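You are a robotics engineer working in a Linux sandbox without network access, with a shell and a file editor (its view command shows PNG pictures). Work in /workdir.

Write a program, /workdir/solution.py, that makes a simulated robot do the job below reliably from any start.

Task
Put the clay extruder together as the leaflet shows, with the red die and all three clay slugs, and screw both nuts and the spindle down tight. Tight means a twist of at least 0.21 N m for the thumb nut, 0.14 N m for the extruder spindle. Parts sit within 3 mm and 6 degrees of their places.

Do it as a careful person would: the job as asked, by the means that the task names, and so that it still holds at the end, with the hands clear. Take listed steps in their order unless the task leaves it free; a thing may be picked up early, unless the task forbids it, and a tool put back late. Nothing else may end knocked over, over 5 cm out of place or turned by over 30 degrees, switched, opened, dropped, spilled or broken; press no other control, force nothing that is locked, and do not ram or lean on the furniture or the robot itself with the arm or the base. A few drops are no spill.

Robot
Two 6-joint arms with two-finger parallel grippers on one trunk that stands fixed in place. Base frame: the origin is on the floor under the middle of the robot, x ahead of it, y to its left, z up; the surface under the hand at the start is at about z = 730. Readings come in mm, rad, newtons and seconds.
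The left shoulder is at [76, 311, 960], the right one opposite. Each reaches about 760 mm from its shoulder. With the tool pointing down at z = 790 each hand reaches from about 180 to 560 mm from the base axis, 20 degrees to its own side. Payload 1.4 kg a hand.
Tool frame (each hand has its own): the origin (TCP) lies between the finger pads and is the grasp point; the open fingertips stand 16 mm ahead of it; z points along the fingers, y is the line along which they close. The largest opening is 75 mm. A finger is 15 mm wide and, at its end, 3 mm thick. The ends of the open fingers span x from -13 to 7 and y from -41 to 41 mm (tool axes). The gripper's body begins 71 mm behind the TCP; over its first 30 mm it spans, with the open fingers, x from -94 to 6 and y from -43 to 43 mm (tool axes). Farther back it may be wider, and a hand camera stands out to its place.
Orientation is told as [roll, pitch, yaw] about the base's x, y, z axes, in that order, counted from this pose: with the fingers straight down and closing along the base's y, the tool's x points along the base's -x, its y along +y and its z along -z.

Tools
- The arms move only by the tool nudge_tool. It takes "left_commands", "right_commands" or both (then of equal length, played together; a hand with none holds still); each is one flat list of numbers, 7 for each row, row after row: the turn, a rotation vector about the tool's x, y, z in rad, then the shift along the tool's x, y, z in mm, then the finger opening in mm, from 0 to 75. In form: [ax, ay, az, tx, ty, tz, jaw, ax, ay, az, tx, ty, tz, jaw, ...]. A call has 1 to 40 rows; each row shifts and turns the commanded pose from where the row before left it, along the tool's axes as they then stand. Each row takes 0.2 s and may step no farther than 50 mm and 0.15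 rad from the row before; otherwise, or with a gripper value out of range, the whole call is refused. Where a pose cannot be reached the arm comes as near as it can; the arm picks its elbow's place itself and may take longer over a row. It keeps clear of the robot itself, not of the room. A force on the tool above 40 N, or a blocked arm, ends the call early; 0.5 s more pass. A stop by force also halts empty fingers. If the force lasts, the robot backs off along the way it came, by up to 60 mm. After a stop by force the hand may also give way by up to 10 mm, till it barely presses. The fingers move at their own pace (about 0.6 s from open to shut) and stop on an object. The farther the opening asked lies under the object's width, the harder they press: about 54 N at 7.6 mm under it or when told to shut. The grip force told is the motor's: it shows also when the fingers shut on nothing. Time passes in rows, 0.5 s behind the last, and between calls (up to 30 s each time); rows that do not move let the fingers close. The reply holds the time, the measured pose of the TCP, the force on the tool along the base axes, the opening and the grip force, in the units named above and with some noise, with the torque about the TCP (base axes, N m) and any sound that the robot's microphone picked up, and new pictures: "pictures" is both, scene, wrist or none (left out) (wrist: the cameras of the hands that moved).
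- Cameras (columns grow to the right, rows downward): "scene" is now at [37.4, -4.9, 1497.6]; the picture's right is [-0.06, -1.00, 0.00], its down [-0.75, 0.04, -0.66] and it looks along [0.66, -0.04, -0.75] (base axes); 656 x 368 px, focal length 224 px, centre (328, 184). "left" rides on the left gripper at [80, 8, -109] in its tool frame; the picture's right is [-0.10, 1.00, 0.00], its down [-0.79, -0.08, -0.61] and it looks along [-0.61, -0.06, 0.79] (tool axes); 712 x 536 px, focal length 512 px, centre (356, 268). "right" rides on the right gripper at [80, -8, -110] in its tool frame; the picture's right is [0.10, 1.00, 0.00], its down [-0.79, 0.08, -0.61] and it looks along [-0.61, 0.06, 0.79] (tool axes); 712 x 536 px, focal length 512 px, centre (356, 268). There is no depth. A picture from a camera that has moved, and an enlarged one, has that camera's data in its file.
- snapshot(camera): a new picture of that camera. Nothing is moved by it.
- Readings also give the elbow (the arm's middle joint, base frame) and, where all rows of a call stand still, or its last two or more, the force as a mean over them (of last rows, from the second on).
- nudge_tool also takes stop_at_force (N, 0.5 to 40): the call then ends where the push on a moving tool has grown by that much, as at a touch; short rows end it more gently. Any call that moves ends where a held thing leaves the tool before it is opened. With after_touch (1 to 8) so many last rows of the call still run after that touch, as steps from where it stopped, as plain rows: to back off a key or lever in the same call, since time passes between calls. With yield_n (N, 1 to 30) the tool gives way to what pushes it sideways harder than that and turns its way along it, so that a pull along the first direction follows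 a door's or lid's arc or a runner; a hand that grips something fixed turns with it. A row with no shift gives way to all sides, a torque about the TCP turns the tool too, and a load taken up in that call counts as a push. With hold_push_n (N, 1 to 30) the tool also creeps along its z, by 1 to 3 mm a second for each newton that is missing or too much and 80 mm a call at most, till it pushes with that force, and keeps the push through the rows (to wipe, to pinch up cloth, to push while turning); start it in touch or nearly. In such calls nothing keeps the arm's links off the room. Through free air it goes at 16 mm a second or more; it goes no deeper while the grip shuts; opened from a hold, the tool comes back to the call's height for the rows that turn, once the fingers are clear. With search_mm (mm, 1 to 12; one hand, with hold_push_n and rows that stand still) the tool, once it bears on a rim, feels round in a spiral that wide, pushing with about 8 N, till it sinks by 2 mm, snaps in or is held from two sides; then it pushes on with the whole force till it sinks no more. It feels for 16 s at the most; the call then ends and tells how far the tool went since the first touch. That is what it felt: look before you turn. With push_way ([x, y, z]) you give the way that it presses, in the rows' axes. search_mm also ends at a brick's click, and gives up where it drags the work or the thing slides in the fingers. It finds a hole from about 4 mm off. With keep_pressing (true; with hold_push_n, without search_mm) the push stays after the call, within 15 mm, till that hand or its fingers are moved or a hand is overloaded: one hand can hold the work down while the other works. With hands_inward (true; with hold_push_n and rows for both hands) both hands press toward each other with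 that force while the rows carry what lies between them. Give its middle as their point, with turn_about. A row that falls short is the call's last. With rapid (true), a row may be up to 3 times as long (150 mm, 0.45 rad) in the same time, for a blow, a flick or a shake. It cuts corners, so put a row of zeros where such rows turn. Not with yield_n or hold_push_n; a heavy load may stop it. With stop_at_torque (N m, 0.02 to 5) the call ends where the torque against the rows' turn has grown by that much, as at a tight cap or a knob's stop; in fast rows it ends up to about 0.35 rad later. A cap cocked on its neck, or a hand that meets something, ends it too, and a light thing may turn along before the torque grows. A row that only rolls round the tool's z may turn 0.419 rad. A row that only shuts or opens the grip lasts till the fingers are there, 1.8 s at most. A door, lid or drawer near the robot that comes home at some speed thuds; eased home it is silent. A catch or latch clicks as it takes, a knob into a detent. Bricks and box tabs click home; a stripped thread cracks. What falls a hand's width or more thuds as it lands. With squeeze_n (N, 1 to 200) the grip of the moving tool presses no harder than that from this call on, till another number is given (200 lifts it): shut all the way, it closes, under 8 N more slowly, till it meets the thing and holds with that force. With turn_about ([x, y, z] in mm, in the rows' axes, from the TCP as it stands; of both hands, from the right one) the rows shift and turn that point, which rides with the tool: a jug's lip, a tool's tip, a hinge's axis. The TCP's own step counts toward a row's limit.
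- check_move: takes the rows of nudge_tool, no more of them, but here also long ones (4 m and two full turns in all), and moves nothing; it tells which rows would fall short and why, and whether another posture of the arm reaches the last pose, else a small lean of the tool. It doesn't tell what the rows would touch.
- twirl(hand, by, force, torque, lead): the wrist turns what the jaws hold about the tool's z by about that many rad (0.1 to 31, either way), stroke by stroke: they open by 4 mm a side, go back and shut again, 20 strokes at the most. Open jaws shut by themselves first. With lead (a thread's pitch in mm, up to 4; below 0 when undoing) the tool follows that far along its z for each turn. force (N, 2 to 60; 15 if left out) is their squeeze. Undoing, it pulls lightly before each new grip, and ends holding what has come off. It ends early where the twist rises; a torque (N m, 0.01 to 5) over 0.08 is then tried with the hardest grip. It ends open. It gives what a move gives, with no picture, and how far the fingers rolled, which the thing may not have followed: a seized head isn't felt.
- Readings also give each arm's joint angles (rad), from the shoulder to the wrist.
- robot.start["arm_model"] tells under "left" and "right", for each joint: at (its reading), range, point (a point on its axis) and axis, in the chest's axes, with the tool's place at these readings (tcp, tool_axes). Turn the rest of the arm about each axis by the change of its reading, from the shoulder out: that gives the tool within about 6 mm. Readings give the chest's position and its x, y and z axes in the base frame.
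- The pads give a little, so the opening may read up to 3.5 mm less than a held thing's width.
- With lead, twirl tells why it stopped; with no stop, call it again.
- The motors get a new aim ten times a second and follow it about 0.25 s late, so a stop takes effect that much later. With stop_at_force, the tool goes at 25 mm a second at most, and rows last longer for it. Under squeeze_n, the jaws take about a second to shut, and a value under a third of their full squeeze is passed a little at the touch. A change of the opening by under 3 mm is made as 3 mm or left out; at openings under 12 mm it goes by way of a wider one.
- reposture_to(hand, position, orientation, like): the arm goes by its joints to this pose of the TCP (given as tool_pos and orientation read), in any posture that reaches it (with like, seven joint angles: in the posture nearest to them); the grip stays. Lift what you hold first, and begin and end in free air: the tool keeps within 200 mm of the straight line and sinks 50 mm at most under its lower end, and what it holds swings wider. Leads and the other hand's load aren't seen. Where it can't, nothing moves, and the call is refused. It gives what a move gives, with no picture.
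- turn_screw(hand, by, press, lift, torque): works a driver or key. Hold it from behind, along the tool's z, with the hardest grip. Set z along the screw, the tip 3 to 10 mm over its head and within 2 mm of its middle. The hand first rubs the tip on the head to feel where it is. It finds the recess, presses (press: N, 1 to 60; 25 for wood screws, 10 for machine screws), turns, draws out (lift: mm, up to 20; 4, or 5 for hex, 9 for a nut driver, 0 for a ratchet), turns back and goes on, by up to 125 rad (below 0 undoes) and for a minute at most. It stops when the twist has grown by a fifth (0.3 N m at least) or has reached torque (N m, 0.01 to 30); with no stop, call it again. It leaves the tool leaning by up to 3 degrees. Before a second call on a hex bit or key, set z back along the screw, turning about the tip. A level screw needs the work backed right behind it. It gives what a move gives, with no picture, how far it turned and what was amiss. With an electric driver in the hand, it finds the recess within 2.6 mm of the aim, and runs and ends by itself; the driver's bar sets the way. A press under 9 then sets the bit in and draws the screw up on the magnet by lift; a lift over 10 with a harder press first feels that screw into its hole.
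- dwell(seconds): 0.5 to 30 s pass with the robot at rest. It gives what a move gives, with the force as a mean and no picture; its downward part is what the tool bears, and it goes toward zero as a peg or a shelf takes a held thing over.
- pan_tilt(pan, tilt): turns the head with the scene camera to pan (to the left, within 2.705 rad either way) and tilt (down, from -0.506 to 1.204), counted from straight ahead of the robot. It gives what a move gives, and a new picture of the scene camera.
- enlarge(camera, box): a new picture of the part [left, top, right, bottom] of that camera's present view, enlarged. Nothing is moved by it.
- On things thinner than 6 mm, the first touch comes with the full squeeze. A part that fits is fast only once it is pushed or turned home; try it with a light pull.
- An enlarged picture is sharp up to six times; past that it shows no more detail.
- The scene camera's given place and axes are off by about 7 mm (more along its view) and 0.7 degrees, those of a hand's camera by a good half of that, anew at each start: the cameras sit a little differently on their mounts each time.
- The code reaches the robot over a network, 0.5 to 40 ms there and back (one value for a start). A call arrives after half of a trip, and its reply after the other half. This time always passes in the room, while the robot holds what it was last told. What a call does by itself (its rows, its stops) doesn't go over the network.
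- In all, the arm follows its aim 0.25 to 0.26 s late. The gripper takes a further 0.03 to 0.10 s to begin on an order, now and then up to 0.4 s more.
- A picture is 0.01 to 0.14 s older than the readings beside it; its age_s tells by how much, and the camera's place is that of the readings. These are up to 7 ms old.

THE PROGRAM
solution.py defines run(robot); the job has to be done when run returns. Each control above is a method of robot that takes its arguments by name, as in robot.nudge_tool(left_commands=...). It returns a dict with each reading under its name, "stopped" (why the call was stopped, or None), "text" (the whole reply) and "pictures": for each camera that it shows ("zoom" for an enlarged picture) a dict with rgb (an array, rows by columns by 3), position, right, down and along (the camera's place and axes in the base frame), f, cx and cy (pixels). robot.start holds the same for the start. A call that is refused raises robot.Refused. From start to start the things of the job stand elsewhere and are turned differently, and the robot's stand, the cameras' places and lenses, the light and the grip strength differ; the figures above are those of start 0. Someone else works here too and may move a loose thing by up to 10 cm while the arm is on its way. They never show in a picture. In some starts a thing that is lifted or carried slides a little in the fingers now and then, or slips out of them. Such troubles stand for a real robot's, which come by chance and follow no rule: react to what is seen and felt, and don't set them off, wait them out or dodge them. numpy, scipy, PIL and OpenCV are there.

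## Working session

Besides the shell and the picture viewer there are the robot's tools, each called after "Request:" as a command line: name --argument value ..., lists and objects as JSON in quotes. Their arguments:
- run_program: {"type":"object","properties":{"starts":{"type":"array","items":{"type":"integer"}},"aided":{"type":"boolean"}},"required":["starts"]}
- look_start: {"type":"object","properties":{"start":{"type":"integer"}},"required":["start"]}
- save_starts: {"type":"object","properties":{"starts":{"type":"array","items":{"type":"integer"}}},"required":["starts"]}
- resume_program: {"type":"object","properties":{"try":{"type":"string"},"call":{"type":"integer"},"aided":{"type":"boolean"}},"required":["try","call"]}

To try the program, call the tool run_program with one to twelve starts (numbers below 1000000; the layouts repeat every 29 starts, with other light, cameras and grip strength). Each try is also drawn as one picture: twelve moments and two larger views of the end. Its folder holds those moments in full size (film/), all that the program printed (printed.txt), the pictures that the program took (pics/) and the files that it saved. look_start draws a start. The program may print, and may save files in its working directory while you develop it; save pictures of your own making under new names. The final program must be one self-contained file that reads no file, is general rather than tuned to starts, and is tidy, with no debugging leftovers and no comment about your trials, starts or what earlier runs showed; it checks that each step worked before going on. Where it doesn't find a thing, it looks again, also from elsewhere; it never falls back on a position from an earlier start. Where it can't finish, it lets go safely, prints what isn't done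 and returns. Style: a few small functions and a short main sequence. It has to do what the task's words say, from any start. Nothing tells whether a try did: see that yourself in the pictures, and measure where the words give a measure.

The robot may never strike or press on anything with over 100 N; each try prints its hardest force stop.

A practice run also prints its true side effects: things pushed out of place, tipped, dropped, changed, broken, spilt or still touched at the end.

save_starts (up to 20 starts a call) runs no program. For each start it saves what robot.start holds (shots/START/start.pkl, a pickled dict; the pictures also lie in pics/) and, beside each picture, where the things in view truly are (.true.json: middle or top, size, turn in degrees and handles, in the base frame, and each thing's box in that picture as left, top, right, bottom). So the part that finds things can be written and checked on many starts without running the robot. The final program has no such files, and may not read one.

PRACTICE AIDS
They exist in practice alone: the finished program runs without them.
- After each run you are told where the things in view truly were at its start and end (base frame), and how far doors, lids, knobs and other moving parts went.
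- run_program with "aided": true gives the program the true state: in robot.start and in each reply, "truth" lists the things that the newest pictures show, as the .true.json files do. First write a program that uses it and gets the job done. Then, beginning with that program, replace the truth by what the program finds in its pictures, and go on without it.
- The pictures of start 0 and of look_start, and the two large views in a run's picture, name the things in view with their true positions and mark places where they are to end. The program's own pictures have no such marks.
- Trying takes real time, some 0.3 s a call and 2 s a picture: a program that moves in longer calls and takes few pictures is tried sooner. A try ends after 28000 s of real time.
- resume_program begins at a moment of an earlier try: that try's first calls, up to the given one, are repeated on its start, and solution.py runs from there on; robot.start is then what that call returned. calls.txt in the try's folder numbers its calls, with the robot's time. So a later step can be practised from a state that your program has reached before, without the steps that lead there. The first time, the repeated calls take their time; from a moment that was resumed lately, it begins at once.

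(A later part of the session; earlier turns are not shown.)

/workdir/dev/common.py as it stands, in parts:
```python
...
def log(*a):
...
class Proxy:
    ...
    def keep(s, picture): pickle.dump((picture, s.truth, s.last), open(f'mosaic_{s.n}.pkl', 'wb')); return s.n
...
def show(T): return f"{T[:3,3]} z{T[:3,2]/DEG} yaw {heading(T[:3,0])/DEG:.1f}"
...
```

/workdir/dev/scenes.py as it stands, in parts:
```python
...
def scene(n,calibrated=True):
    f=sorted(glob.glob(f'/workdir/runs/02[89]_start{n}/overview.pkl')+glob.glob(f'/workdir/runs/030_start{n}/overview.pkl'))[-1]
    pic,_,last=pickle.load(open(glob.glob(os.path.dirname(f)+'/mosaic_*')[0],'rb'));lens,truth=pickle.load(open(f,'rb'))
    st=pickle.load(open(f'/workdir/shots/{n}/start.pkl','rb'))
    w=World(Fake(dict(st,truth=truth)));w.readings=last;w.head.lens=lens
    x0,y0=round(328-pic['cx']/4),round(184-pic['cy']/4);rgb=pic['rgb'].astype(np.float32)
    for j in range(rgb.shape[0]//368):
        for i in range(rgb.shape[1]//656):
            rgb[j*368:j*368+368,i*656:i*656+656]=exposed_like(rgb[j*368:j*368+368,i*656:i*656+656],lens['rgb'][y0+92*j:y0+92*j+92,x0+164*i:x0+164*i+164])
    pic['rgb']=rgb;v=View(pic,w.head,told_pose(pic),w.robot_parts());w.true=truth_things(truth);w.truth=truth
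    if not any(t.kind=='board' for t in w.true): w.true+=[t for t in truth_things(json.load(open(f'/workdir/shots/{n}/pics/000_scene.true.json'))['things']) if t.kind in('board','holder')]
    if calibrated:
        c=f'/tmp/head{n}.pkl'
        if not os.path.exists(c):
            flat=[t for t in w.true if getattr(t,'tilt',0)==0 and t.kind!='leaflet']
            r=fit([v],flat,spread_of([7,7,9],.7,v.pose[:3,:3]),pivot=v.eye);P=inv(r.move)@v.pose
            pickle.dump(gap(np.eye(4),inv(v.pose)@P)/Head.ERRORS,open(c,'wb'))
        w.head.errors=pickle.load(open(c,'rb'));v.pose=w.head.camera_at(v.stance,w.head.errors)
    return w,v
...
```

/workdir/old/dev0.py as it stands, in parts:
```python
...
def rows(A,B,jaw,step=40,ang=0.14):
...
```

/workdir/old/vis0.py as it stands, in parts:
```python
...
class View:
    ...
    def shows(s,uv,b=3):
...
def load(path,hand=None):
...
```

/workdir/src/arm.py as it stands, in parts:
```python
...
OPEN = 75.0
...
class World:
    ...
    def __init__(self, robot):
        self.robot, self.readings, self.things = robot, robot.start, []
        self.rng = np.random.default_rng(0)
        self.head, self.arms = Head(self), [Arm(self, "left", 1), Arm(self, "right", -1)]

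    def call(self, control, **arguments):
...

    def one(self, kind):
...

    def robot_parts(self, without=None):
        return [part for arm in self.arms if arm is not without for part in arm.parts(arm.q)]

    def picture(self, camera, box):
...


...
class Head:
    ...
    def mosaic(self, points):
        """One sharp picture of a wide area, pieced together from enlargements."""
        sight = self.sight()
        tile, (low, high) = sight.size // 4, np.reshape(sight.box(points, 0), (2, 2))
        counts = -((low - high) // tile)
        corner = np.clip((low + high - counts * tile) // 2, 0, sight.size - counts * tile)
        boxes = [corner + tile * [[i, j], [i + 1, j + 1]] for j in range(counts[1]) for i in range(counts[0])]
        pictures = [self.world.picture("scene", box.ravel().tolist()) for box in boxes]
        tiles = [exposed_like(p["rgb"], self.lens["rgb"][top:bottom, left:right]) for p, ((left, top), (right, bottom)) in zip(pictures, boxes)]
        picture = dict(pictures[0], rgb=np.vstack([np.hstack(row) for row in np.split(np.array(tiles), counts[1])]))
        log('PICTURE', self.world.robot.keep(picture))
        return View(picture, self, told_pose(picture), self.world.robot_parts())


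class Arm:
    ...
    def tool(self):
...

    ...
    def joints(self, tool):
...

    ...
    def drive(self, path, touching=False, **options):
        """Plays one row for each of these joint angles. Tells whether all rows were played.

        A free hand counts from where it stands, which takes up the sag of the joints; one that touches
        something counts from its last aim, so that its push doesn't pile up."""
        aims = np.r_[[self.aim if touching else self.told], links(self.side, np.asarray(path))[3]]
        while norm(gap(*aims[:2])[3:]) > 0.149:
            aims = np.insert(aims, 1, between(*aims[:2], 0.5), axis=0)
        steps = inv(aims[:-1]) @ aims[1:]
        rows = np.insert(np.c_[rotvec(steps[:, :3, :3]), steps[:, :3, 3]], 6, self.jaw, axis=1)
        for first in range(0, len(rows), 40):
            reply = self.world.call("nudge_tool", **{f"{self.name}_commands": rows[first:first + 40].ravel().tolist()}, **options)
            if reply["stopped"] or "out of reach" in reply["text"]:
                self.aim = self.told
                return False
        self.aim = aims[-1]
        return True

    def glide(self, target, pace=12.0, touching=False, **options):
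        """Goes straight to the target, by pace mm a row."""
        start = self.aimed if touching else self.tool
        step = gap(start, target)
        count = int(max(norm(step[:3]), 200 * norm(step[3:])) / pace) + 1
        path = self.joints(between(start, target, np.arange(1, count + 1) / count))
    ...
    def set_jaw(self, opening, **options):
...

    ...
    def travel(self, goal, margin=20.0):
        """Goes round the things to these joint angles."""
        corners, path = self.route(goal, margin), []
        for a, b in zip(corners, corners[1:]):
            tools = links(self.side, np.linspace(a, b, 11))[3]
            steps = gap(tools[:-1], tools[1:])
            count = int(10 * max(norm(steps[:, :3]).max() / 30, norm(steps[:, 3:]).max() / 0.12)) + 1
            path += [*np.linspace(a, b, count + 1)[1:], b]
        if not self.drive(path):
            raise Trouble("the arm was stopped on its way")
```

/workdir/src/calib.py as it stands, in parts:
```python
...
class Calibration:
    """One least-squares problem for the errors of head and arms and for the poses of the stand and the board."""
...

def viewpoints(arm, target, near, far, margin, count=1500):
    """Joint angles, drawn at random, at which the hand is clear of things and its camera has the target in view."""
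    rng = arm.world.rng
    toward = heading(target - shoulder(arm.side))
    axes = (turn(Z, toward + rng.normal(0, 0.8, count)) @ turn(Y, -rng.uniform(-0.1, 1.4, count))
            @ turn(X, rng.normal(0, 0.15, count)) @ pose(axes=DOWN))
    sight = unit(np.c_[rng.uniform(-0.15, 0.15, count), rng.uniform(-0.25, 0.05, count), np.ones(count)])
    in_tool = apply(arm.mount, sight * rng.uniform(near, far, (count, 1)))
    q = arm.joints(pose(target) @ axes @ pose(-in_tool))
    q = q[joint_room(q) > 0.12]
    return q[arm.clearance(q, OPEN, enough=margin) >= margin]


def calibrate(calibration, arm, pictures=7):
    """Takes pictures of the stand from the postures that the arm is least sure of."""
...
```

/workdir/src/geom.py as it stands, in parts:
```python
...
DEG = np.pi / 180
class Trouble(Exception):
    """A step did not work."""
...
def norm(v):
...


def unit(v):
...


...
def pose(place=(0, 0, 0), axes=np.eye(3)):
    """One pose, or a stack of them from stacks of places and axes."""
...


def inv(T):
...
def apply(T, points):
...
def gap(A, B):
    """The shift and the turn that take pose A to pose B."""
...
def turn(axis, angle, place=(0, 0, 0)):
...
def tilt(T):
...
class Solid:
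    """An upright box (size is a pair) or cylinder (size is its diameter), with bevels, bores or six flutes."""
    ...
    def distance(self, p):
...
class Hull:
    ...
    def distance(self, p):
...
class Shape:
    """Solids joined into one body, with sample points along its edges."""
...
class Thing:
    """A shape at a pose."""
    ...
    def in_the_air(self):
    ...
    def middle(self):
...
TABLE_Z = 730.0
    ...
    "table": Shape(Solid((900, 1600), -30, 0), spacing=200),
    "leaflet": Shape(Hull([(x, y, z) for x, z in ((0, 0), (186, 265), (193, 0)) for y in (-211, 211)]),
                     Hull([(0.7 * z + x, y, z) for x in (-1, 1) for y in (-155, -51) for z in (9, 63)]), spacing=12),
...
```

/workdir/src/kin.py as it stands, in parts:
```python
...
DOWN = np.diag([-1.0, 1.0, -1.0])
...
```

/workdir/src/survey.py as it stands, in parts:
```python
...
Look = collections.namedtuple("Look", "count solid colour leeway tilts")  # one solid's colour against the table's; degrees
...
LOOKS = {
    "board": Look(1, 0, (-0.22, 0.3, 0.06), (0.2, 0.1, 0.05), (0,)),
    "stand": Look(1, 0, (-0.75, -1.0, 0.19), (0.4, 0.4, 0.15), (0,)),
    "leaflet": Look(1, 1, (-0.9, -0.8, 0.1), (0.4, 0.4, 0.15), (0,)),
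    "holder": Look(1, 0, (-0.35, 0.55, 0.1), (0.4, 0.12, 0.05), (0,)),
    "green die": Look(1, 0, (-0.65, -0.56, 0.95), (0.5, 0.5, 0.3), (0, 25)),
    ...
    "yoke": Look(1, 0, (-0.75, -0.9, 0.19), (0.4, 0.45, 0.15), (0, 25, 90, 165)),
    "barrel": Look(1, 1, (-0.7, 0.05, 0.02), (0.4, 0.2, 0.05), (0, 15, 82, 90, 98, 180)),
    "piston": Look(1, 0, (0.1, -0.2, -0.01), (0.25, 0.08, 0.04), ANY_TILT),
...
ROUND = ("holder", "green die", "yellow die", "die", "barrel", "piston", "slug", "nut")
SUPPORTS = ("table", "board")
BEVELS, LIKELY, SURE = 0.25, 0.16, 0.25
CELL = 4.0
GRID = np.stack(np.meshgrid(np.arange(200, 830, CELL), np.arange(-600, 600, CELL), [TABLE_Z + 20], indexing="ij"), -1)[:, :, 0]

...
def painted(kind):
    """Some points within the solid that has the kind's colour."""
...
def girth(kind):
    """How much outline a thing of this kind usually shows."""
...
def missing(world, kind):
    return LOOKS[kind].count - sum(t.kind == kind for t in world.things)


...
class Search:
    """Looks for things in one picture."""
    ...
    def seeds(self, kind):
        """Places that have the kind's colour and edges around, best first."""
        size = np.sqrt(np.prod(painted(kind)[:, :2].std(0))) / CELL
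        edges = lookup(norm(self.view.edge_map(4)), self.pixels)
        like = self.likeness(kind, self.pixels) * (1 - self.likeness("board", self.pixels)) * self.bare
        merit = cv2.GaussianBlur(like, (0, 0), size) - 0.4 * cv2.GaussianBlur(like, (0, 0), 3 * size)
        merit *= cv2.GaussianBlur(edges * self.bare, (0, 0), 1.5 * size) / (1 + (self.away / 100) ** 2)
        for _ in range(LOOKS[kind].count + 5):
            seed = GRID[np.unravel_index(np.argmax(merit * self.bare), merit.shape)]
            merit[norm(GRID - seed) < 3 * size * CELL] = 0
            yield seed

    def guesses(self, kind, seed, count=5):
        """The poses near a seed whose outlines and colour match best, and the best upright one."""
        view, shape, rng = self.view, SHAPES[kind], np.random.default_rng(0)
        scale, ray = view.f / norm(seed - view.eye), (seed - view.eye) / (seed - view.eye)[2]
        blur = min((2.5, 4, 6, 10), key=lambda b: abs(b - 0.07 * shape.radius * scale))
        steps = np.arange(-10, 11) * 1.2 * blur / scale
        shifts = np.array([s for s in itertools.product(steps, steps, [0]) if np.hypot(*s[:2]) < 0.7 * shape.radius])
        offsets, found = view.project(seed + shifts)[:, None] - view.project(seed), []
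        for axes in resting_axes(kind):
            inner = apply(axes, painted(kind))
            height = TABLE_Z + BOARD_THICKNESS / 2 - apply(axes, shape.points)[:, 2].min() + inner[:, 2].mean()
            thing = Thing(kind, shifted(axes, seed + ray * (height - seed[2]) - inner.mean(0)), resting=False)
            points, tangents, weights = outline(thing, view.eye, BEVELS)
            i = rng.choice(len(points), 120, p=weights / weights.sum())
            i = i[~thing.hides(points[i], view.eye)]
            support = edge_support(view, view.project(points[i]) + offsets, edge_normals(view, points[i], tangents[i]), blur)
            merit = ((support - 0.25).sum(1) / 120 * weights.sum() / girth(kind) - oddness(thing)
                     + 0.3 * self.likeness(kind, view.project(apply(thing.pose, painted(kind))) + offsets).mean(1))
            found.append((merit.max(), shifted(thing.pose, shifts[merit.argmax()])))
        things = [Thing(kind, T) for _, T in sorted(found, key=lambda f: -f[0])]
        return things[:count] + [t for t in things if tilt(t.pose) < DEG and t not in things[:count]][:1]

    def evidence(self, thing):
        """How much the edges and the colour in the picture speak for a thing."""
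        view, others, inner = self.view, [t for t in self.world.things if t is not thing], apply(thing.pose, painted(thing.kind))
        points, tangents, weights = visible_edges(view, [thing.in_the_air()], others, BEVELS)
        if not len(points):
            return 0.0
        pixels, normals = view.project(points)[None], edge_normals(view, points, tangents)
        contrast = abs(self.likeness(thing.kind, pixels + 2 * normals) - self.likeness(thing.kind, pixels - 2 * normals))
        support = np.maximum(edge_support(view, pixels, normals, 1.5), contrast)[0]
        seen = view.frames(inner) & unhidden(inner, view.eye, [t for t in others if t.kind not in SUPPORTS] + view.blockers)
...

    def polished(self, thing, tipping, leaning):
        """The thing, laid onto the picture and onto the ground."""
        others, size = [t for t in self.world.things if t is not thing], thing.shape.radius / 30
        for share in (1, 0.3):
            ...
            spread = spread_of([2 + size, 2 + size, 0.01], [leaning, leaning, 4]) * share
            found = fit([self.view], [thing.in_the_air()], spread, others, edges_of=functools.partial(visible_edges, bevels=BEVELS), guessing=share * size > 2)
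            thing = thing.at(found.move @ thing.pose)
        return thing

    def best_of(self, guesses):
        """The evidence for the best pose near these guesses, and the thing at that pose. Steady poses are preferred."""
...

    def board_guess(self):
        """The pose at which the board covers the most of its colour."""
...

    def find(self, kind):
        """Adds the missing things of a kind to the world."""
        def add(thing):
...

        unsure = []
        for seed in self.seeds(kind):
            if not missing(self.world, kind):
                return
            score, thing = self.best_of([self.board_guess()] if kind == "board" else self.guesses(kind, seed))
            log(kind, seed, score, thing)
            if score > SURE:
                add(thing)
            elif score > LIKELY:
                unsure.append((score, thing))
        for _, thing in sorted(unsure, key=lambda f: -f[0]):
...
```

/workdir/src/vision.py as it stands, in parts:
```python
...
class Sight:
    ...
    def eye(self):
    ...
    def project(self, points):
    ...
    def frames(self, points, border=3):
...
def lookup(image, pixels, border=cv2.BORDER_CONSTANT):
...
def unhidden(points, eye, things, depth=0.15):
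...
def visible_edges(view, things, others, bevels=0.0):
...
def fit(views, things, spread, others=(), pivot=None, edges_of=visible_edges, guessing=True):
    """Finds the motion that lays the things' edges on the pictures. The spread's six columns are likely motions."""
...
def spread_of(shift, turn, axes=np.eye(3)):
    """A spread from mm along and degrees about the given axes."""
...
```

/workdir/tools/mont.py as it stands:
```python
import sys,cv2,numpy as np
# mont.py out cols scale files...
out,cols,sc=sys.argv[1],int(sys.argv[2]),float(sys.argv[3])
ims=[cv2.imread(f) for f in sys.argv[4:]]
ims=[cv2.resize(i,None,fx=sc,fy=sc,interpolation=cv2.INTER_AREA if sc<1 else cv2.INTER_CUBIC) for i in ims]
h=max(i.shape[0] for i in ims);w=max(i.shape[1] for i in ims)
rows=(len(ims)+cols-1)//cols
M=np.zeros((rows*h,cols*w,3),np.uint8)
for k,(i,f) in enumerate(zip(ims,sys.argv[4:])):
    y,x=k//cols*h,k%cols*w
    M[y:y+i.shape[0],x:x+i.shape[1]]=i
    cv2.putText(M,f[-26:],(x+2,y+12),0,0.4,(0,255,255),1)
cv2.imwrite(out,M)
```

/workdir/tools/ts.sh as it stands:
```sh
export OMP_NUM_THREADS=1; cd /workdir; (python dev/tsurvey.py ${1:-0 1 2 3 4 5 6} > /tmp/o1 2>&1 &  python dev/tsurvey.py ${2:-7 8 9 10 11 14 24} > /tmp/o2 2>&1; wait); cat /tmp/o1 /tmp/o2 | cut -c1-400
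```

```bash
cd /workdir && sed -i "s#runs/030_start{n}#runs/03[01]_start{n}#; s/^HAVE=.*/HAVE=list(range(29))/" dev/scenes.py && ls shots | tr '\n' ' ' && grep -o "\[[0-9.]*s\]$" runs/029_start3/log.txt | tr '\n' ' '; rm -f /tmp/head9.pkl; bash tools/ts.sh "9 12 13 15 16 17 18 19" "20 21 22 23 25 26 27 28"
```

```text
0 1 10 11 12 13 14 15 16 17 18 19 2 20 21 22 23 24 25 26 27 28 3 4 5 6 7 8 9 [3.9s] [7.3s] [3.4s] [0.9s] [0.6s] [0.7s] [0.7s] [0.7s] [0.6s] [4.6s] 9 28s NO piston; NO leaflet | rejected 
12 26s  | rejected nut:0.18
13 23s  | rejected 
15 34s NO barrel; nut d3 tilt 20-20 | rejected spindle:0.15 spindle:0.12 spindle:0.12 spindle:0.16
16 24s  | rejected holder:0.11
17 24s  | rejected leaflet:0.24 spindle:0.12
18 23s NO barrel; slug d7 tilt 0+21; nut d3 tilt 21-21 | rejected spindle:0.17
19 32s barrel d0 tilt 0+180; nut d9 tilt 21-0 | rejected spindle:0.11 spindle:0.11 spindle:0.14
{'stand': (0.35, 0.37), 'yellow die': (0.64, 0.65), 'spindle': (0.37, 0.4), 'die': (0.62, 0.63), 'yoke': (0.46, 0.54), 'barrel': (0.22, 0.34), 'slug': (0.39, 0.54), 'nut': (0.21, 0.45), 'board': (0.31, 0.37), 'leaflet': (0.23, 0.25), 'holder': (0.41, 0.44), 'piston': (0.29, 0.45), 'green die': (0.63, 0.64)}
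20 18s nut d8 tilt 21+6 | rejected spindle:0.14
21 27s  | rejected leaflet:0.25 leaflet:0.25
22 22s  | rejected spindle:0.12 nut:0.15
23 26s NO barrel | rejected spindle:0.15 barrel:0.13 barrel:0.12
25 29s nut d3 tilt 21-21 | rejected 
26 26s slug d3 tilt 38-12; nut d2 tilt 49-30 | rejected leaflet:0.21 leaflet:0.21 spindle:0.11 spindle:0.11
27 25s  | rejected leaflet:0.22
28 25s barrel d1 tilt 0+180 | rejected spindle:0.13 spindle:0.10 spindle:0.12 spindle:0.18
{'board': (0.34, 0.37), 'stand': (0.34, 0.36), 'leaflet': (0.21, 0.25), 'holder': (0.41, 0.44), 'green die': (0.53, 0.64), 'yellow die': (0.64, 0.64), 'spindle': (0.37, 0.43), 'die': (0.35, 0.62), 'yoke': (0.45, 0.52), 'barrel': (0.26, 0.34), 'piston': (0.4, 0.43), 'slug': (0.32, 0.54), 'nut': (0.17, 0.45)}
```

```bash
cd /workdir && python - <<'E'
import cv2,numpy as np
ims=[cv2.imread(f'/tmp/s{n}.png') for n in (3,15,18,23,19,9)]
ims=[i[:620,:650] for i in ims[:5]]+[ims[5][:620,400:1050]]
h=max(i.shape[0] for i in ims)
ims=[np.pad(i,((0,h-i.shape[0]),(0,0),(0,0))) for i in ims]
cv2.imwrite('/tmp/m.png',np.vstack([np.hstack(ims[:3]),np.hstack(ims[3:])]))
E
```

```text
(no output)
```

View /tmp/m.png

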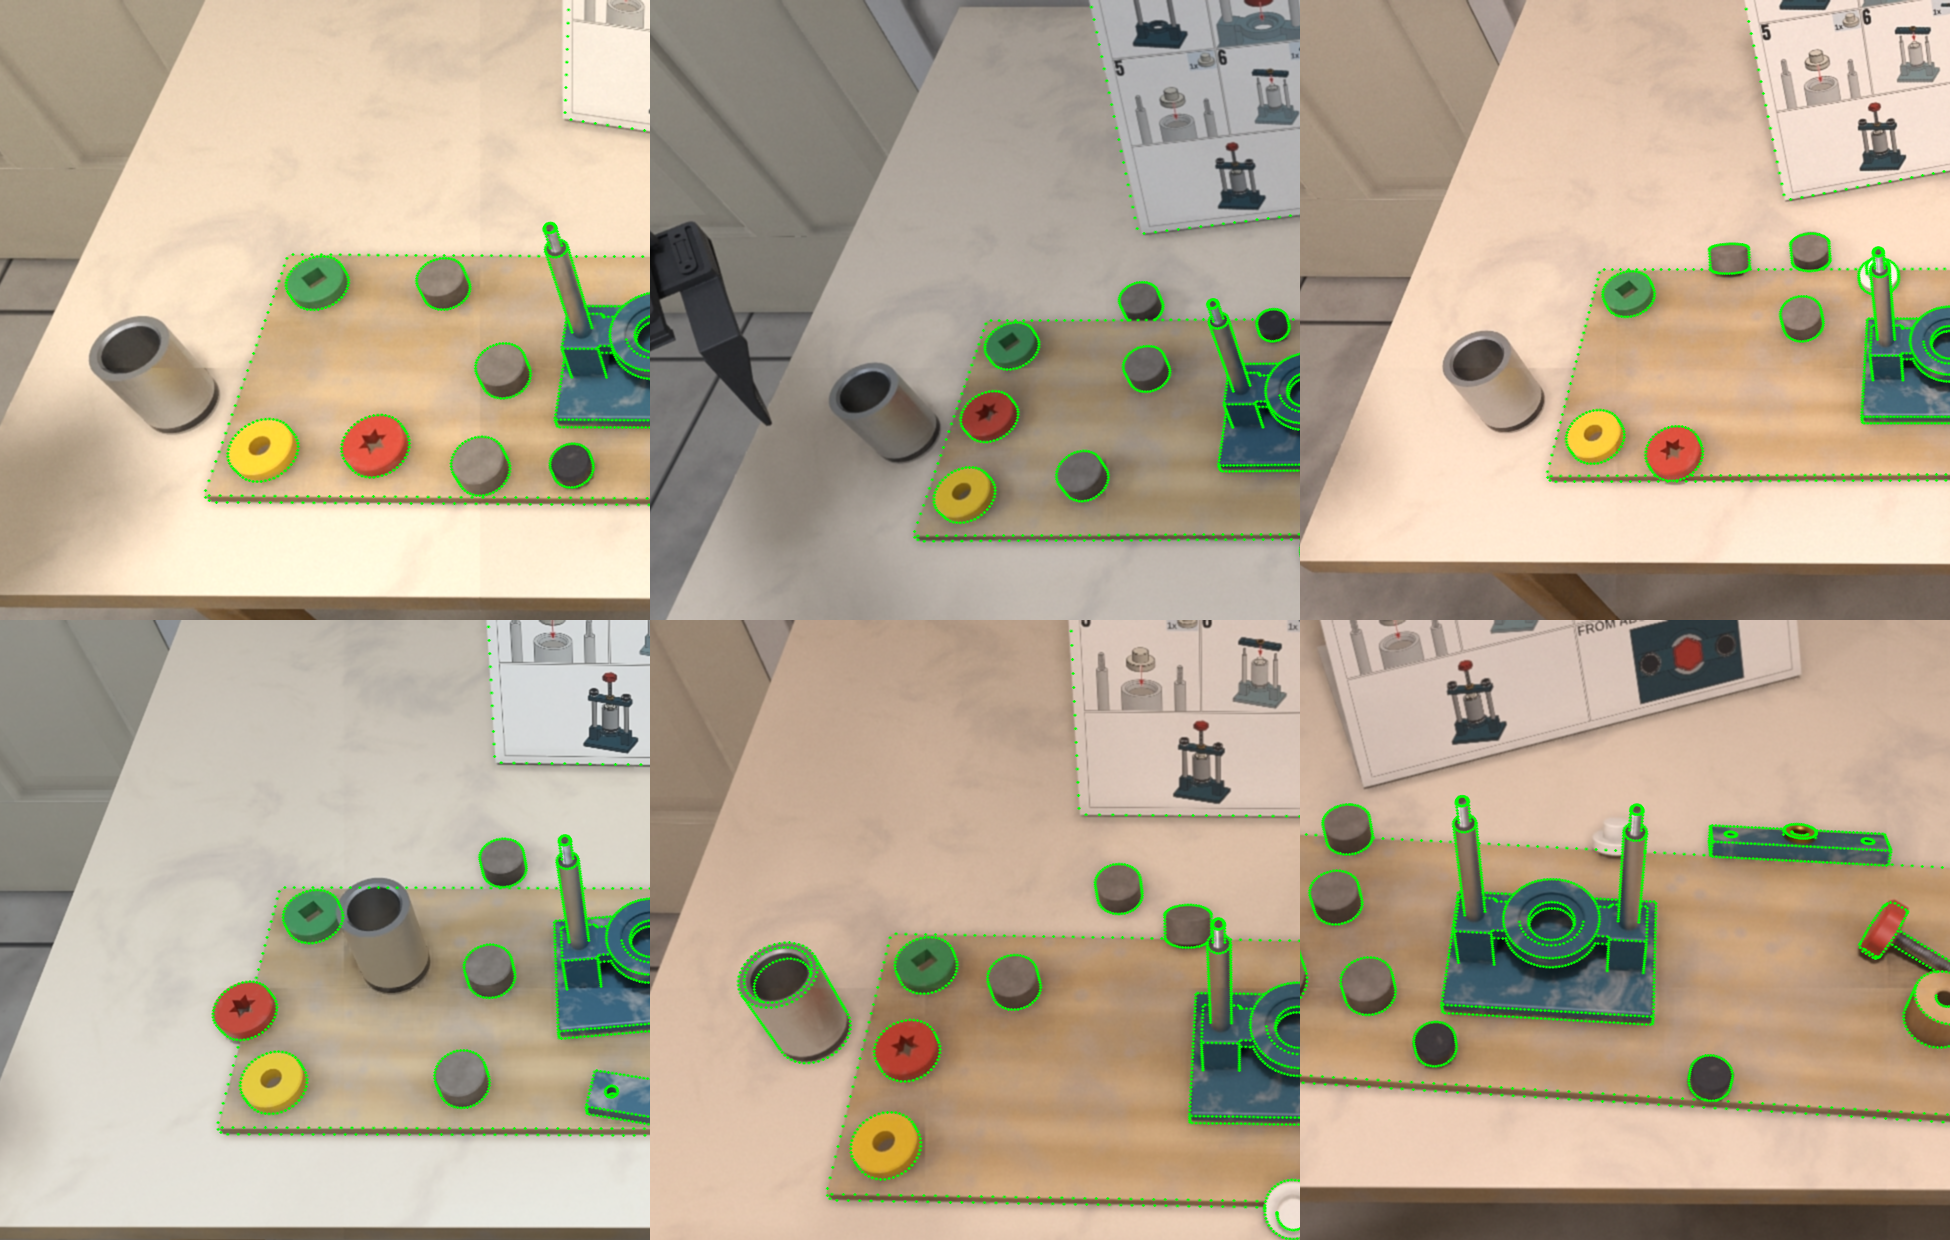

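```bash
cd /workdir && cat > /tmp/t.py <<'E'
import sys;sys.path.insert(0,'/workdir/dev')
from scenes import *
ims=[]
for n in (3,15,18,23,19,7):
    w,v=scene(n);w.things=[Thing('table',pose((600,0,730)))]+[t for t in w.true if t.kind in('board','stand','holder','die','yoke')]
    s=Search(w,v);b=[t for t in w.true if t.kind=='barrel'][0]
    P=apply(b.pose,painted('barrel'));c=P.mean(0);g=v.eye+(c-v.eye)*(750-v.eye[2])/(c-v.eye)[2]
    print(n,'true',g,round(s.evidence(b),2),np.percentile(lookup(s.colours,v.project(P)[None])[0],[20,50,80],axis=0).T.ravel())
    for seed in list(s.seeds('barrel'))[:3]:
        G=s.guesses('barrel',seed);sc,t=s.best_of(G)
        print('   ',seed-g,round(sc,2),[(round(tilt(t.pose)/DEG),round(norm(t.middle-b.middle))) for t in G])
E
OMP_NUM_THREADS=1 python /tmp/t.py
```

```text
3 true [458.32 511.46 750.  ] 0.38 [-1.06 -0.46 -0.38 -0.12  0.04  0.23 -0.01  0.02  0.07]
    [  77.68 -215.46    0.  ] -0.05 [(15, 233), (15, 235), (15, 212), (98, 194), (90, 194), (0, 224)]
    [ -90.32 -275.46    0.  ] -0.06 [(15, 288), (82, 292), (15, 297), (15, 273), (15, 306), (0, 298)]
    [-26.32 -47.46   0.  ] -0.03 [(15, 37), (82, 24), (15, 84), (98, 12), (98, 13), (0, 26)]
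15 true [424.66 504.03 750.  ] 0.38 [-0.96 -0.48 -0.41 -0.14  0.05  0.23  0.    0.02  0.05]
    [-32.66 -48.03   0.  ] -0.05 [(15, 54), (82, 26), (15, 47), (82, 27), (98, 23), (0, 50)]
    [  35.34 -240.03    0.  ] -0.04 [(90, 251), (90, 245), (90, 258), (98, 251), (15, 252), (0, 239)]
    [ -72.66 -200.03    0.  ] -0.07 [(15, 235), (15, 177), (15, 204), (0, 220), (15, 221)]
18 true [449.12 401.72 750.  ] 0.4 [-0.99 -0.4  -0.33 -0.11  0.01  0.11 -0.02  0.02  0.04]
    [  58.88 -273.72    0.  ] -0.05 [(90, 303), (98, 293), (98, 299), (15, 274), (82, 297), (0, 272)]
    [ 130.88 -197.72    0.  ] -0.08 [(15, 231), (90, 243), (90, 248), (98, 260), (15, 234), (0, 224)]
    [-25.12 -41.72   0.  ] 0.01 [(15, 28), (98, 6), (15, 48), (180, 15), (15, 28), (0, 21)]
23 true [527.47 245.59 750.  ] 0.33 [-0.94 -0.4  -0.38 -0.06  0.15  0.23 -0.01  0.02  0.05]
    [16.53  6.41  0.  ] 0.11 [(0, 6), (180, 6), (15, 11), (15, 9), (15, 12)]
    [-47.47 -93.59   0.  ] -0.0 [(90, 91), (82, 99), (98, 94), (90, 93), (15, 116), (0, 115)]
    [ 60.53 -97.59   0.  ] -0.05 [(90, 131), (82, 129), (15, 113), (15, 116), (15, 117), (0, 106)]
19 true [460.53 352.66 750.  ] 0.37 [-0.99 -0.42 -0.31 -0.13  0.01  0.1  -0.02 -0.    0.01]
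    [   7.47 -172.66    0.  ] -0.08 [(15, 158), (15, 170), (15, 157), (0, 172), (15, 183)]
    [-28.53 -40.66   0.  ] 0.06 [(15, 26), (180, 13), (15, 47), (15, 26), (98, 7), (0, 19)]
    [  95.47 -244.66    0.  ] -0.07 [(15, 253), (0, 252), (82, 251), (98, 261), (82, 280)]
7 true [404.62 344.29 750.  ] 0.33 [-0.93 -0.43 -0.38 -0.01  0.09  0.19 -0.01  0.02  0.05]
    [11.38 11.71  0.  ] 0.21 [(0, 6), (15, 10), (180, 9), (15, 8), (15, 8)]
    [87.38 -4.29  0.  ] 0.0 [(15, 70), (15, 83), (0, 69), (15, 61), (82, 103)]
    [  11.38 -104.29    0.  ] -0.04 [(15, 108), (82, 98), (98, 96), (0, 106), (15, 114)]
```

```bash
cd /workdir && python - <<'E'
import re
s=open('src/survey.py').read()
s=s.replace('"barrel": Look(1, 1, (-0.7, 0.05, 0.02), (0.4, 0.2, 0.05)','"barrel": Look(1, 1, (-0.6, 0.05, 0.02), (0.4, 0.2, 0.05)')
s=s.replace("steps = np.arange(-10, 11) * 1.2 * blur / scale","steps = np.arange(-14, 15) * blur / scale")
s=s.replace("< 0.7 * shape.radius])","< shape.radius])")
s=s.replace("guessing=share * size > 2","guessing=share * size > 1.5")
s=s.replace("""        merit *= cv2.GaussianBlur(edges * self.bare, (0, 0), 1.5 * size) / (1 + (self.away / 100) ** 2)""","""        merit *= cv2.GaussianBlur(edges * self.bare, (0, 0), 1.5 * size) / (1 + (self.away / 150) ** 2)""")
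open('src/survey.py','w').write(s)
E
OMP_NUM_THREADS=1 python /tmp/t.py; cat > /tmp/t2.py <<'E'
import sys;sys.path.insert(0,'/workdir/dev')
from scenes import *
w,v=scene(9);w.things=[Thing('table',pose((600,0,730)))]+[t for t in w.true if t.kind in('board','stand')]
s=Search(w,v)
for seed in list(s.seeds('leaflet')):
    G=s.guesses('leaflet',seed);sc,t=s.best_of(G);print(seed,sc,show(t.pose))
E
OMP_NUM_THREADS=1 python /tmp/t2.py
```

```text
3 true [458.32 511.46 750.  ] 0.39 [-1.06 -0.46 -0.38 -0.12  0.04  0.23 -0.01  0.02  0.07]
    [-26.32 -47.46   0.  ] 0.4 [(180, 7), (15, 22), (0, 10), (90, 13), (98, 6)]
    [  77.68 -211.46    0.  ] -0.02 [(90, 260), (15, 231), (98, 191), (82, 207), (15, 210), (0, 217)]
    [ -86.32 -275.46    0.  ] -0.04 [(15, 244), (15, 288), (0, 246), (15, 299), (82, 291)]
15 true [424.66 504.03 750.  ] 0.38 [-0.96 -0.48 -0.41 -0.14  0.05  0.23  0.    0.02  0.05]
    [-36.66 -44.03   0.  ] 0.39 [(180, 8), (15, 20), (0, 12), (15, 23), (90, 11)]
    [  39.34 -240.03    0.  ] 0.0 [(90, 251), (90, 247), (90, 259), (98, 253), (15, 249), (0, 238)]
    [ -8.66 -48.03   0.  ] 0.39 [(0, 8), (180, 7), (15, 21), (90, 12), (15, 17)]
18 true [449.12 401.72 750.  ] 0.4 [-0.99 -0.4  -0.33 -0.11  0.01  0.11 -0.02  0.02  0.04]
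    [-25.12 -41.72   0.  ] 0.41 [(0, 7), (180, 7), (15, 20), (90, 11), (98, 5)]
    [  58.88 -273.72    0.  ] -0.04 [(90, 306), (82, 300), (98, 292), (98, 300), (15, 319), (0, 271)]
    [ -65.12 -733.72    0.  ] 0.05 [(98, 669), (98, 679), (15, 706), (82, 679), (90, 681), (0, 698)]
23 true [527.47 245.59 750.  ] 0.33 [-0.94 -0.4  -0.38 -0.06  0.15  0.23 -0.01  0.02  0.05]
    [-47.47 -93.59   0.  ] 0.01 [(90, 91), (98, 92), (82, 99), (90, 95), (15, 116), (0, 115)]
    [12.53  6.41  0.  ] 0.33 [(0, 6), (180, 6), (15, 7), (15, 12), (15, 4)]
    [-175.47 -553.59    0.  ] -0.03 [(82, 560), (82, 549), (90, 556), (98, 520), (98, 543), (0, 557)]
19 true [460.53 352.66 750.  ] 0.37 [-0.99 -0.42 -0.31 -0.13  0.01  0.1  -0.02 -0.    0.01]
    [-28.53 -40.66   0.  ] 0.38 [(0, 8), (180, 7), (15, 17), (15, 23), (15, 19)]
    [  11.47 -172.66    0.  ] -0.08 [(15, 159), (15, 173), (15, 156), (15, 184), (90, 134), (0, 175)]
    [  95.47 -244.66    0.  ] -0.02 [(0, 256), (15, 253), (82, 249), (82, 278), (98, 261)]
7 true [404.62 344.29 750.  ] 0.33 [-0.93 -0.43 -0.38 -0.01  0.09  0.19 -0.01  0.02  0.05]
    [ 7.38 11.71  0.  ] 0.34 [(0, 7), (180, 7), (15, 12), (15, 10), (15, 9)]
    [87.38 -4.29  0.  ] 0.04 [(15, 65), (15, 68), (82, 81), (0, 79), (98, 87)]
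    [  11.38 -104.29    0.  ] -0.05 [(82, 96), (15, 111), (90, 121), (98, 99), (0, 108)]
[ 828. -112.  750.] 0.26520134938162937 [774.48 -21.03 730.  ] z[ 0.  -0.  57.3] yaw 19.7
[ 728. -516.  750.] -0.03193043238258388 [ 665.16 -593.87  730.01] z[ 0.   0.  57.3] yaw 109.7
[ 668. -520.  750.] -0.009435481076872148 [ 674.33 -599.72  730.  ] z[-0.   0.  57.3] yaw 109.7
[ 720. -564.  750.] -0.009999391436502587 [ 674.1  -599.83  730.  ] z[-0.  -0.  57.3] yaw 109.7
[ 624. -156.  750.] 0.003250282160887354 [ 592.45 -119.83  730.  ] z[ 0.  -0.  57.3] yaw 176.4
[ 620. -220.  750.] 0.005268395034164459 [ 588.76 -253.86  730.01] z[ 0.   0.  57.3] yaw 176.1
```

```bash
cd /workdir && sed -i 's/np.arange(200, 830, CELL)/np.arange(200, 900, CELL)/' src/survey.py && python tools/mont.py /tmp/m.png 2 1.2 shots/28/pics/000_scene.png shots/15/pics/000_scene.png shots/3/pics/000_scene.png shots/12/pics/000_scene.png; python -c "
import json
for n in (28,15,3,12):
    j=json.load(open(f'/workdir/shots/{n}/pics/000_scene.true.json'));print([(t['name'],t.get('centre') or t.get('top')) for t in j['things'] if 'extruder' not in t['name'] and 'slug' not in t['name'] and 'nut' not in t['name']])
"
```

```text
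[]
[]
[]
[]
```

View /tmp/m.png

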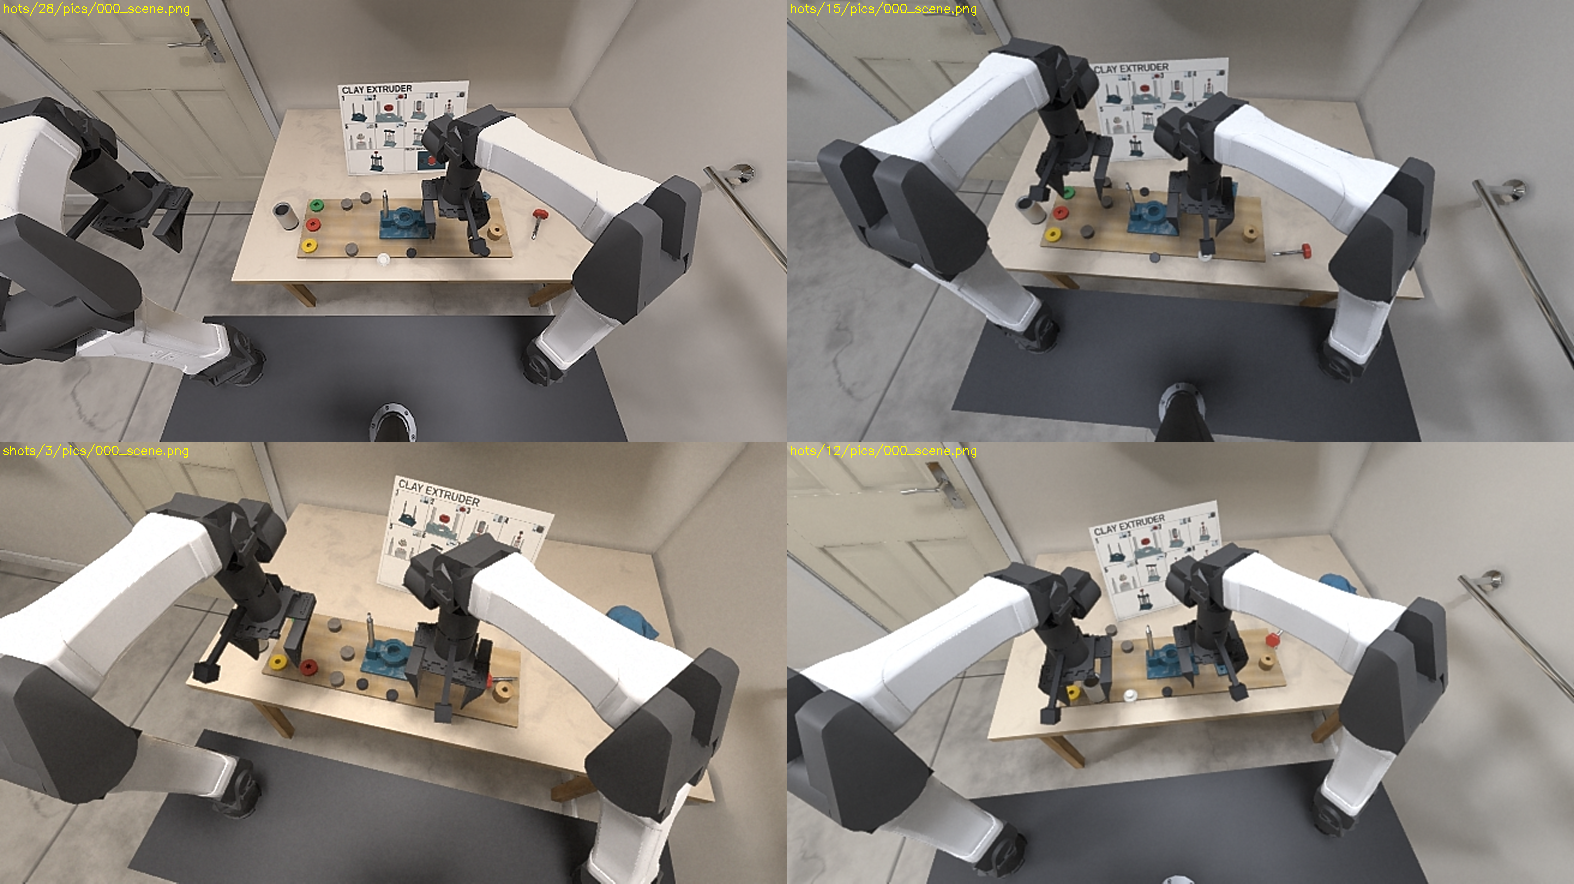

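```bash
cd /workdir && cat > /tmp/t.py <<'E'
import json,numpy as np
np.set_printoptions(suppress=True,precision=0)
def ray(n,u,v):
    j=json.load(open(f'/workdir/shots/{n}/pics/000_scene.json'));d=np.array(j['along'])+np.array(j['right'])*(u-j['cx'])/j['f']+np.array(j['down'])*(v-j['cy'])/j['f'];return np.array(j['position']),d
def hit(n,u,v,k,val):
    p,d=ray(n,u/1.2,v/1.2);return p+d*(val-p[k])/d[k]
for n,c,fl,ra,by in ((15,[(1423-787,298),(1355-787,101)],(1515-787,190),[(1478-787,190),(1572-787,362)],115),(28,[(570,107)],(745,174),[(708,172),(786,265)],-35)):
    y=[hit(n,*q,2,730) for q in c];print(n,'table corners',y)
    f=hit(n,*fl,1,y[-1][1]-20);print(' flange',f,' rail',[hit(n,*q,2,f[2]) for q in ra])
E
python /tmp/t.py
```

```text
15 table corners [array([ 249., -631.,  730.]), array([1045., -627.,  730.])]
 flange [ 400. -647. 1019.]  rail [array([ 394., -572., 1019.]), array([  82., -575., 1019.])]
28 table corners [array([1103., -807.,  730.])]
 flange [ 448. -827. 1011.]  rail [array([ 455., -744., 1011.]), array([ 220., -744., 1011.])]
```

```bash
cd /workdir && cp -r src /tmp/src_bak_0930 && python - <<'E'
s=open('src/arm.py').read()
s=s.replace('''        self.robot, self.readings, self.things = robot, robot.start, []
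''','''        self.robot, self.readings = robot, robot.start
        self.things, self.mirages = [Thing("table", pose((600, 0, TABLE_Z)))], []
''')
s=s.replace('''    def robot_parts(self, without=None):''','''    def all_but(self, *things):
        return [t for t in self.things if t not in things]

    def robot_parts(self, without=None):''')
s=s.replace('''        log('PICTURE', self.world.robot.keep(picture))
''','')
s=s.replace('''        """Plays one row for each of these joint angles. Tells whether all rows were played.
''','''        """Plays one row for each of these joint angles. With a stop among the options, tells whether all were played.
''')
s=s.replace('''            reply = self.world.call("nudge_tool", **{f"{self.name}_commands": rows[first:first + 40].ravel().tolist()}, **options)
            if reply["stopped"] or "out of reach" in reply["text"]:
                self.aim = self.told
                return False
        self.aim = aims[-1]
        return True
''','''            reply = self.world.call("nudge_tool", **{f"{self.name}_commands": rows[first:first + 40].ravel().tolist()}, **options)
            stopped = reply["stopped"] or "out of reach" in reply["text"] and "out of reach"
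            self.aim = self.told if stopped else aims[-1]
            if self.load and self.opening < 12:
                kind, self.load = self.load.kind, None
                raise Trouble(f"the {kind} slipped out of the fingers")
            if stopped and not options:
                raise Trouble(f"the {self.name} arm was stopped: {stopped}")
            if stopped:
                return False
        return True
''')
s=s.replace('''        if not self.drive(path):
            raise Trouble("the arm was stopped on its way")
''','''        self.drive(path)

    def park(self):
        """Goes up and aside, out of the way of the head's view and of the other arm."""
        place = (270, 425 * self.side, 1000)
        if norm(self.tool[:3, 3] - place) > 20:
            self.travel(self.joints(turn(Z, 30 * DEG * self.side, place) @ pose(axes=DOWN)))
''')
open('src/arm.py','w').write(s)

s=open('src/geom.py').read()
s=s.replace('''    "leaflet": Shape(''','''    "clutter": Shape(Solid((700, 1200), 0, 200), spacing=200),
    "wall": Shape(Solid((2000, 200), 0, 1500), spacing=1000),
    "leaflet": Shape(''')
open('src/geom.py','w').write(s)

s=open('src/survey.py').read()
s=s.replace('''    return LOOKS[kind].count - sum(t.kind == kind for t in world.things)
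''','''    return LOOKS[kind].count - sum(t.kind == kind for t in world.things + [arm.load for arm in world.arms if arm.load])


def mounted(world):
    """The stand and the parts that sit on it."""
    return [world.one("stand")] + [t for t in world.things if not t.resting]
''')
s=s.replace('''SUPPORTS = ("table", "board")''','''SUPPORTS = ("table", "board", "wall")''')
s=s.replace('''            elif score > LIKELY:
''','''            elif score > LIKELY and all(t.kind != kind or t.distance(thing.middle) > 10 for t in self.world.mirages):
''')
s=s.replace('''    def board_guess(self):''','''    def follow(self, group):
        """Shifts a rigid group of things onto the picture. Tells whether it is still there, as far as that shows."""
        thing, others = group[0], self.world.all_but(*group)
        shown = visible_edges(self.view, [thing.in_the_air()], self.world.all_but(thing), BEVELS)[2].sum() / girth(thing.kind)
        if shown < 0.35:
            return True
        found = fit([self.view], [t.in_the_air() for t in group], spread_of([2, 2, 0.01], [0.01, 0.01, 1]), others,
                    edges_of=functools.partial(visible_edges, bevels=BEVELS), guessing=False)
        for t in group:
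            t.pose = found.move @ t.pose
        log('  follow', thing.kind, round(shown, 2), round(self.evidence(thing), 2), gap(pose(thing.middle), found.move @ pose(thing.middle))[:2])
        return self.evidence(thing) > LIKELY * min(shown, 1)

    def board_guess(self):''')
s=s.replace("            log(kind, seed, score, thing)\n","            log('  seed', kind, seed, round(score, 2), thing.middle, round(tilt(thing.pose) / DEG))\n")
s=s.replace("view, others, inner = self.view, [t for t in self.world.things if t is not thing], apply","view, others, inner = self.view, self.world.all_but(thing), apply")
s=s.replace("others, size = [t for t in self.world.things if t is not thing], thing","others, size = self.world.all_but(thing), thing")
s=s.replace('''        unsure = []
        for seed in self.seeds(kind):
            if not missing(self.world, kind):
                return
''','''        unsure = []
        for seed in self.seeds(kind):
            if not missing(self.world, kind):
                break
''')
s+='''

def follow_stand(world, view):
    """Keeps track of the stand and what it carries."""
    group, before = mounted(world), world.things
    if Search(world, view).follow(group):
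        return
    world.things = world.all_but(*group)
    Search(world, view).find("stand")
    found, world.things = [t.pose for t in world.things if t.kind == "stand"], before
    if not found:
        raise Trouble("the stand isn't to be seen")
    move = twin("stand", found[0], group[0].pose) @ inv(group[0].pose)
    for thing in group:
        thing.pose = move @ thing.pose


def twin(kind, goal, like):
    """The goal, turned about its axis as far as a thing of this kind doesn't mind, to be nearest the given pose."""
    T = inv(goal) @ like
    return goal @ turn(Z, np.pi * (T[0, 0] < 0) if kind in ("yoke", "stand") else np.arctan2(T[1, 0] - T[0, 1], T[0, 0] + T[1, 1]))


def survey(world):
    """Brings the world up to date with what the head sees. Gives the cells that it saw bare."""
    for arm in world.arms:
        arm.park()
    view = world.head.mosaic(np.array(list(itertools.product((220, 800), (-580, 580), (TABLE_Z, TABLE_Z + 70)))))
    world.things = [t for t in world.things if t.kind != "clutter"]
    search = Search(world, view)
    world.things = [t for t in world.things if t.kind not in LOOKS or t.kind == "stand" or not t.resting or search.follow([t])]
    if missing(world, "board"):
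        Search(world, view).find("board")
    if not missing(world, "stand"):
        follow_stand(world, view)
    search = Search(world, view)
    for kind in LOOKS:
        search.find(kind)
    return search.bare


def seek(world, kinds, bare, looks):
    """Looks for missing things with the hands' cameras, first where the head can't see."""
    def visible(choice):
        sight = choice[0].sight(choice[1])
        seen = spots[sight.frames(spots, 40) & (unit(sight.eye - spots)[:, 2] > 0.5)]
        return unhidden(seen, sight.eye, sight.blockers + tall, depth=-8).sum()

    chance = np.exp(-(np.maximum(world.one("board").distance(GRID), 0) / 100) ** 2) * (world.one("stand").distance(GRID) > 0)
    for _ in range(looks):
        if not any(missing(world, kind) for kind in kinds):
            break
        chance *= np.where(cv2.erode(np.uint8(bare), np.ones((9, 9))), 0.05, 1)
        spots = world.rng.choice(GRID.reshape(-1, 3), 200, p=chance.ravel() / chance.sum())
        tall = [t for t in world.things if t.kind not in SUPPORTS]
        choices = [(arm, q) for arm in world.arms for spot in spots[:8] for q in viewpoints(arm, spot, 300, 450, 45, 100, steepest=-0.6)[:4]]
        if choices:
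            arm, q = max(choices, key=visible)
            arm.set_jaw(OPEN)
            arm.travel(q, margin=40)
            search = Search(world, arm.view())
            for kind in kinds:
                search.find(kind)
            bare = search.bare
            arm.park()


def prepare(world):
    """Finds the things and learns the errors of arms and cameras."""
    world.things = [t for t in world.things if t.kind == "table"] + [Thing("clutter", pose((720, 0, TABLE_Z)))]
    world.head.lens = world.call("pan_tilt", pan=0, tilt=0.95)["pictures"]["scene"]
    survey(world)
    if missing(world, "board") or missing(world, "stand"):
        raise Trouble("the board with the stand isn't to be seen")
    world.things.append(Thing("wall", pose((500, world.one("board").middle[1] - 740, 0))))
    calibration = Calibration(world)
    calibration.add(world.head.view(world.one("stand").points, 100))
    for arm in world.arms:
        calibrate(calibration, arm)
        arm.park()
    world.things = [t for t in world.things if t.kind not in LOOKS or t in calibration.anchors]
    seek(world, LOOKS, survey(world), looks=3)
'''
open('src/survey.py','w').write(s)

s=open('src/calib.py').read()
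s=s.replace("def viewpoints(arm, target, near, far, margin, count=1500):","def viewpoints(arm, target, near, far, margin, count=1500, steepest=-0.1):")
s=s.replace("-rng.uniform(-0.1, 1.4, count)","-rng.uniform(steepest, steepest + 1.5, count)")
open('src/calib.py','w').write(s)
E
grep -n "lens" src/*.py | cut -c1-170
```

```text
src/arm.py:60:        self.world, self.errors, self.lens = world, np.zeros(6), world.readings["pictures"]["scene"]
src/arm.py:66:        return Sight(self.lens, self.camera_at(told_pose(self.lens), self.errors), self.world.robot_parts())
src/arm.py:81:        tiles = [exposed_like(p["rgb"], self.lens["rgb"][top:bottom, left:right]) for p, ((left, top), (right, bottom)) in zip(pictures, boxes)]
src/arm.py:92:        self.lens, self.jaw, self.aim = world.readings["pictures"][name], min(self.opening, OPEN), self.told
src/arm.py:93:        self.mount = inv(self.told) @ told_pose(self.lens)
src/arm.py:147:        return Sight(self.lens, self.camera_at(q), self.parts(q) + self.world.robot_parts(without=self))
src/survey.py:275:    world.head.lens = world.call("pan_tilt", pan=0, tilt=0.95)["pictures"]["scene"]
src/vision.py:11:    """A camera with the lens of a picture, at a pose, with the robot's parts that may stand in its view."""
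```

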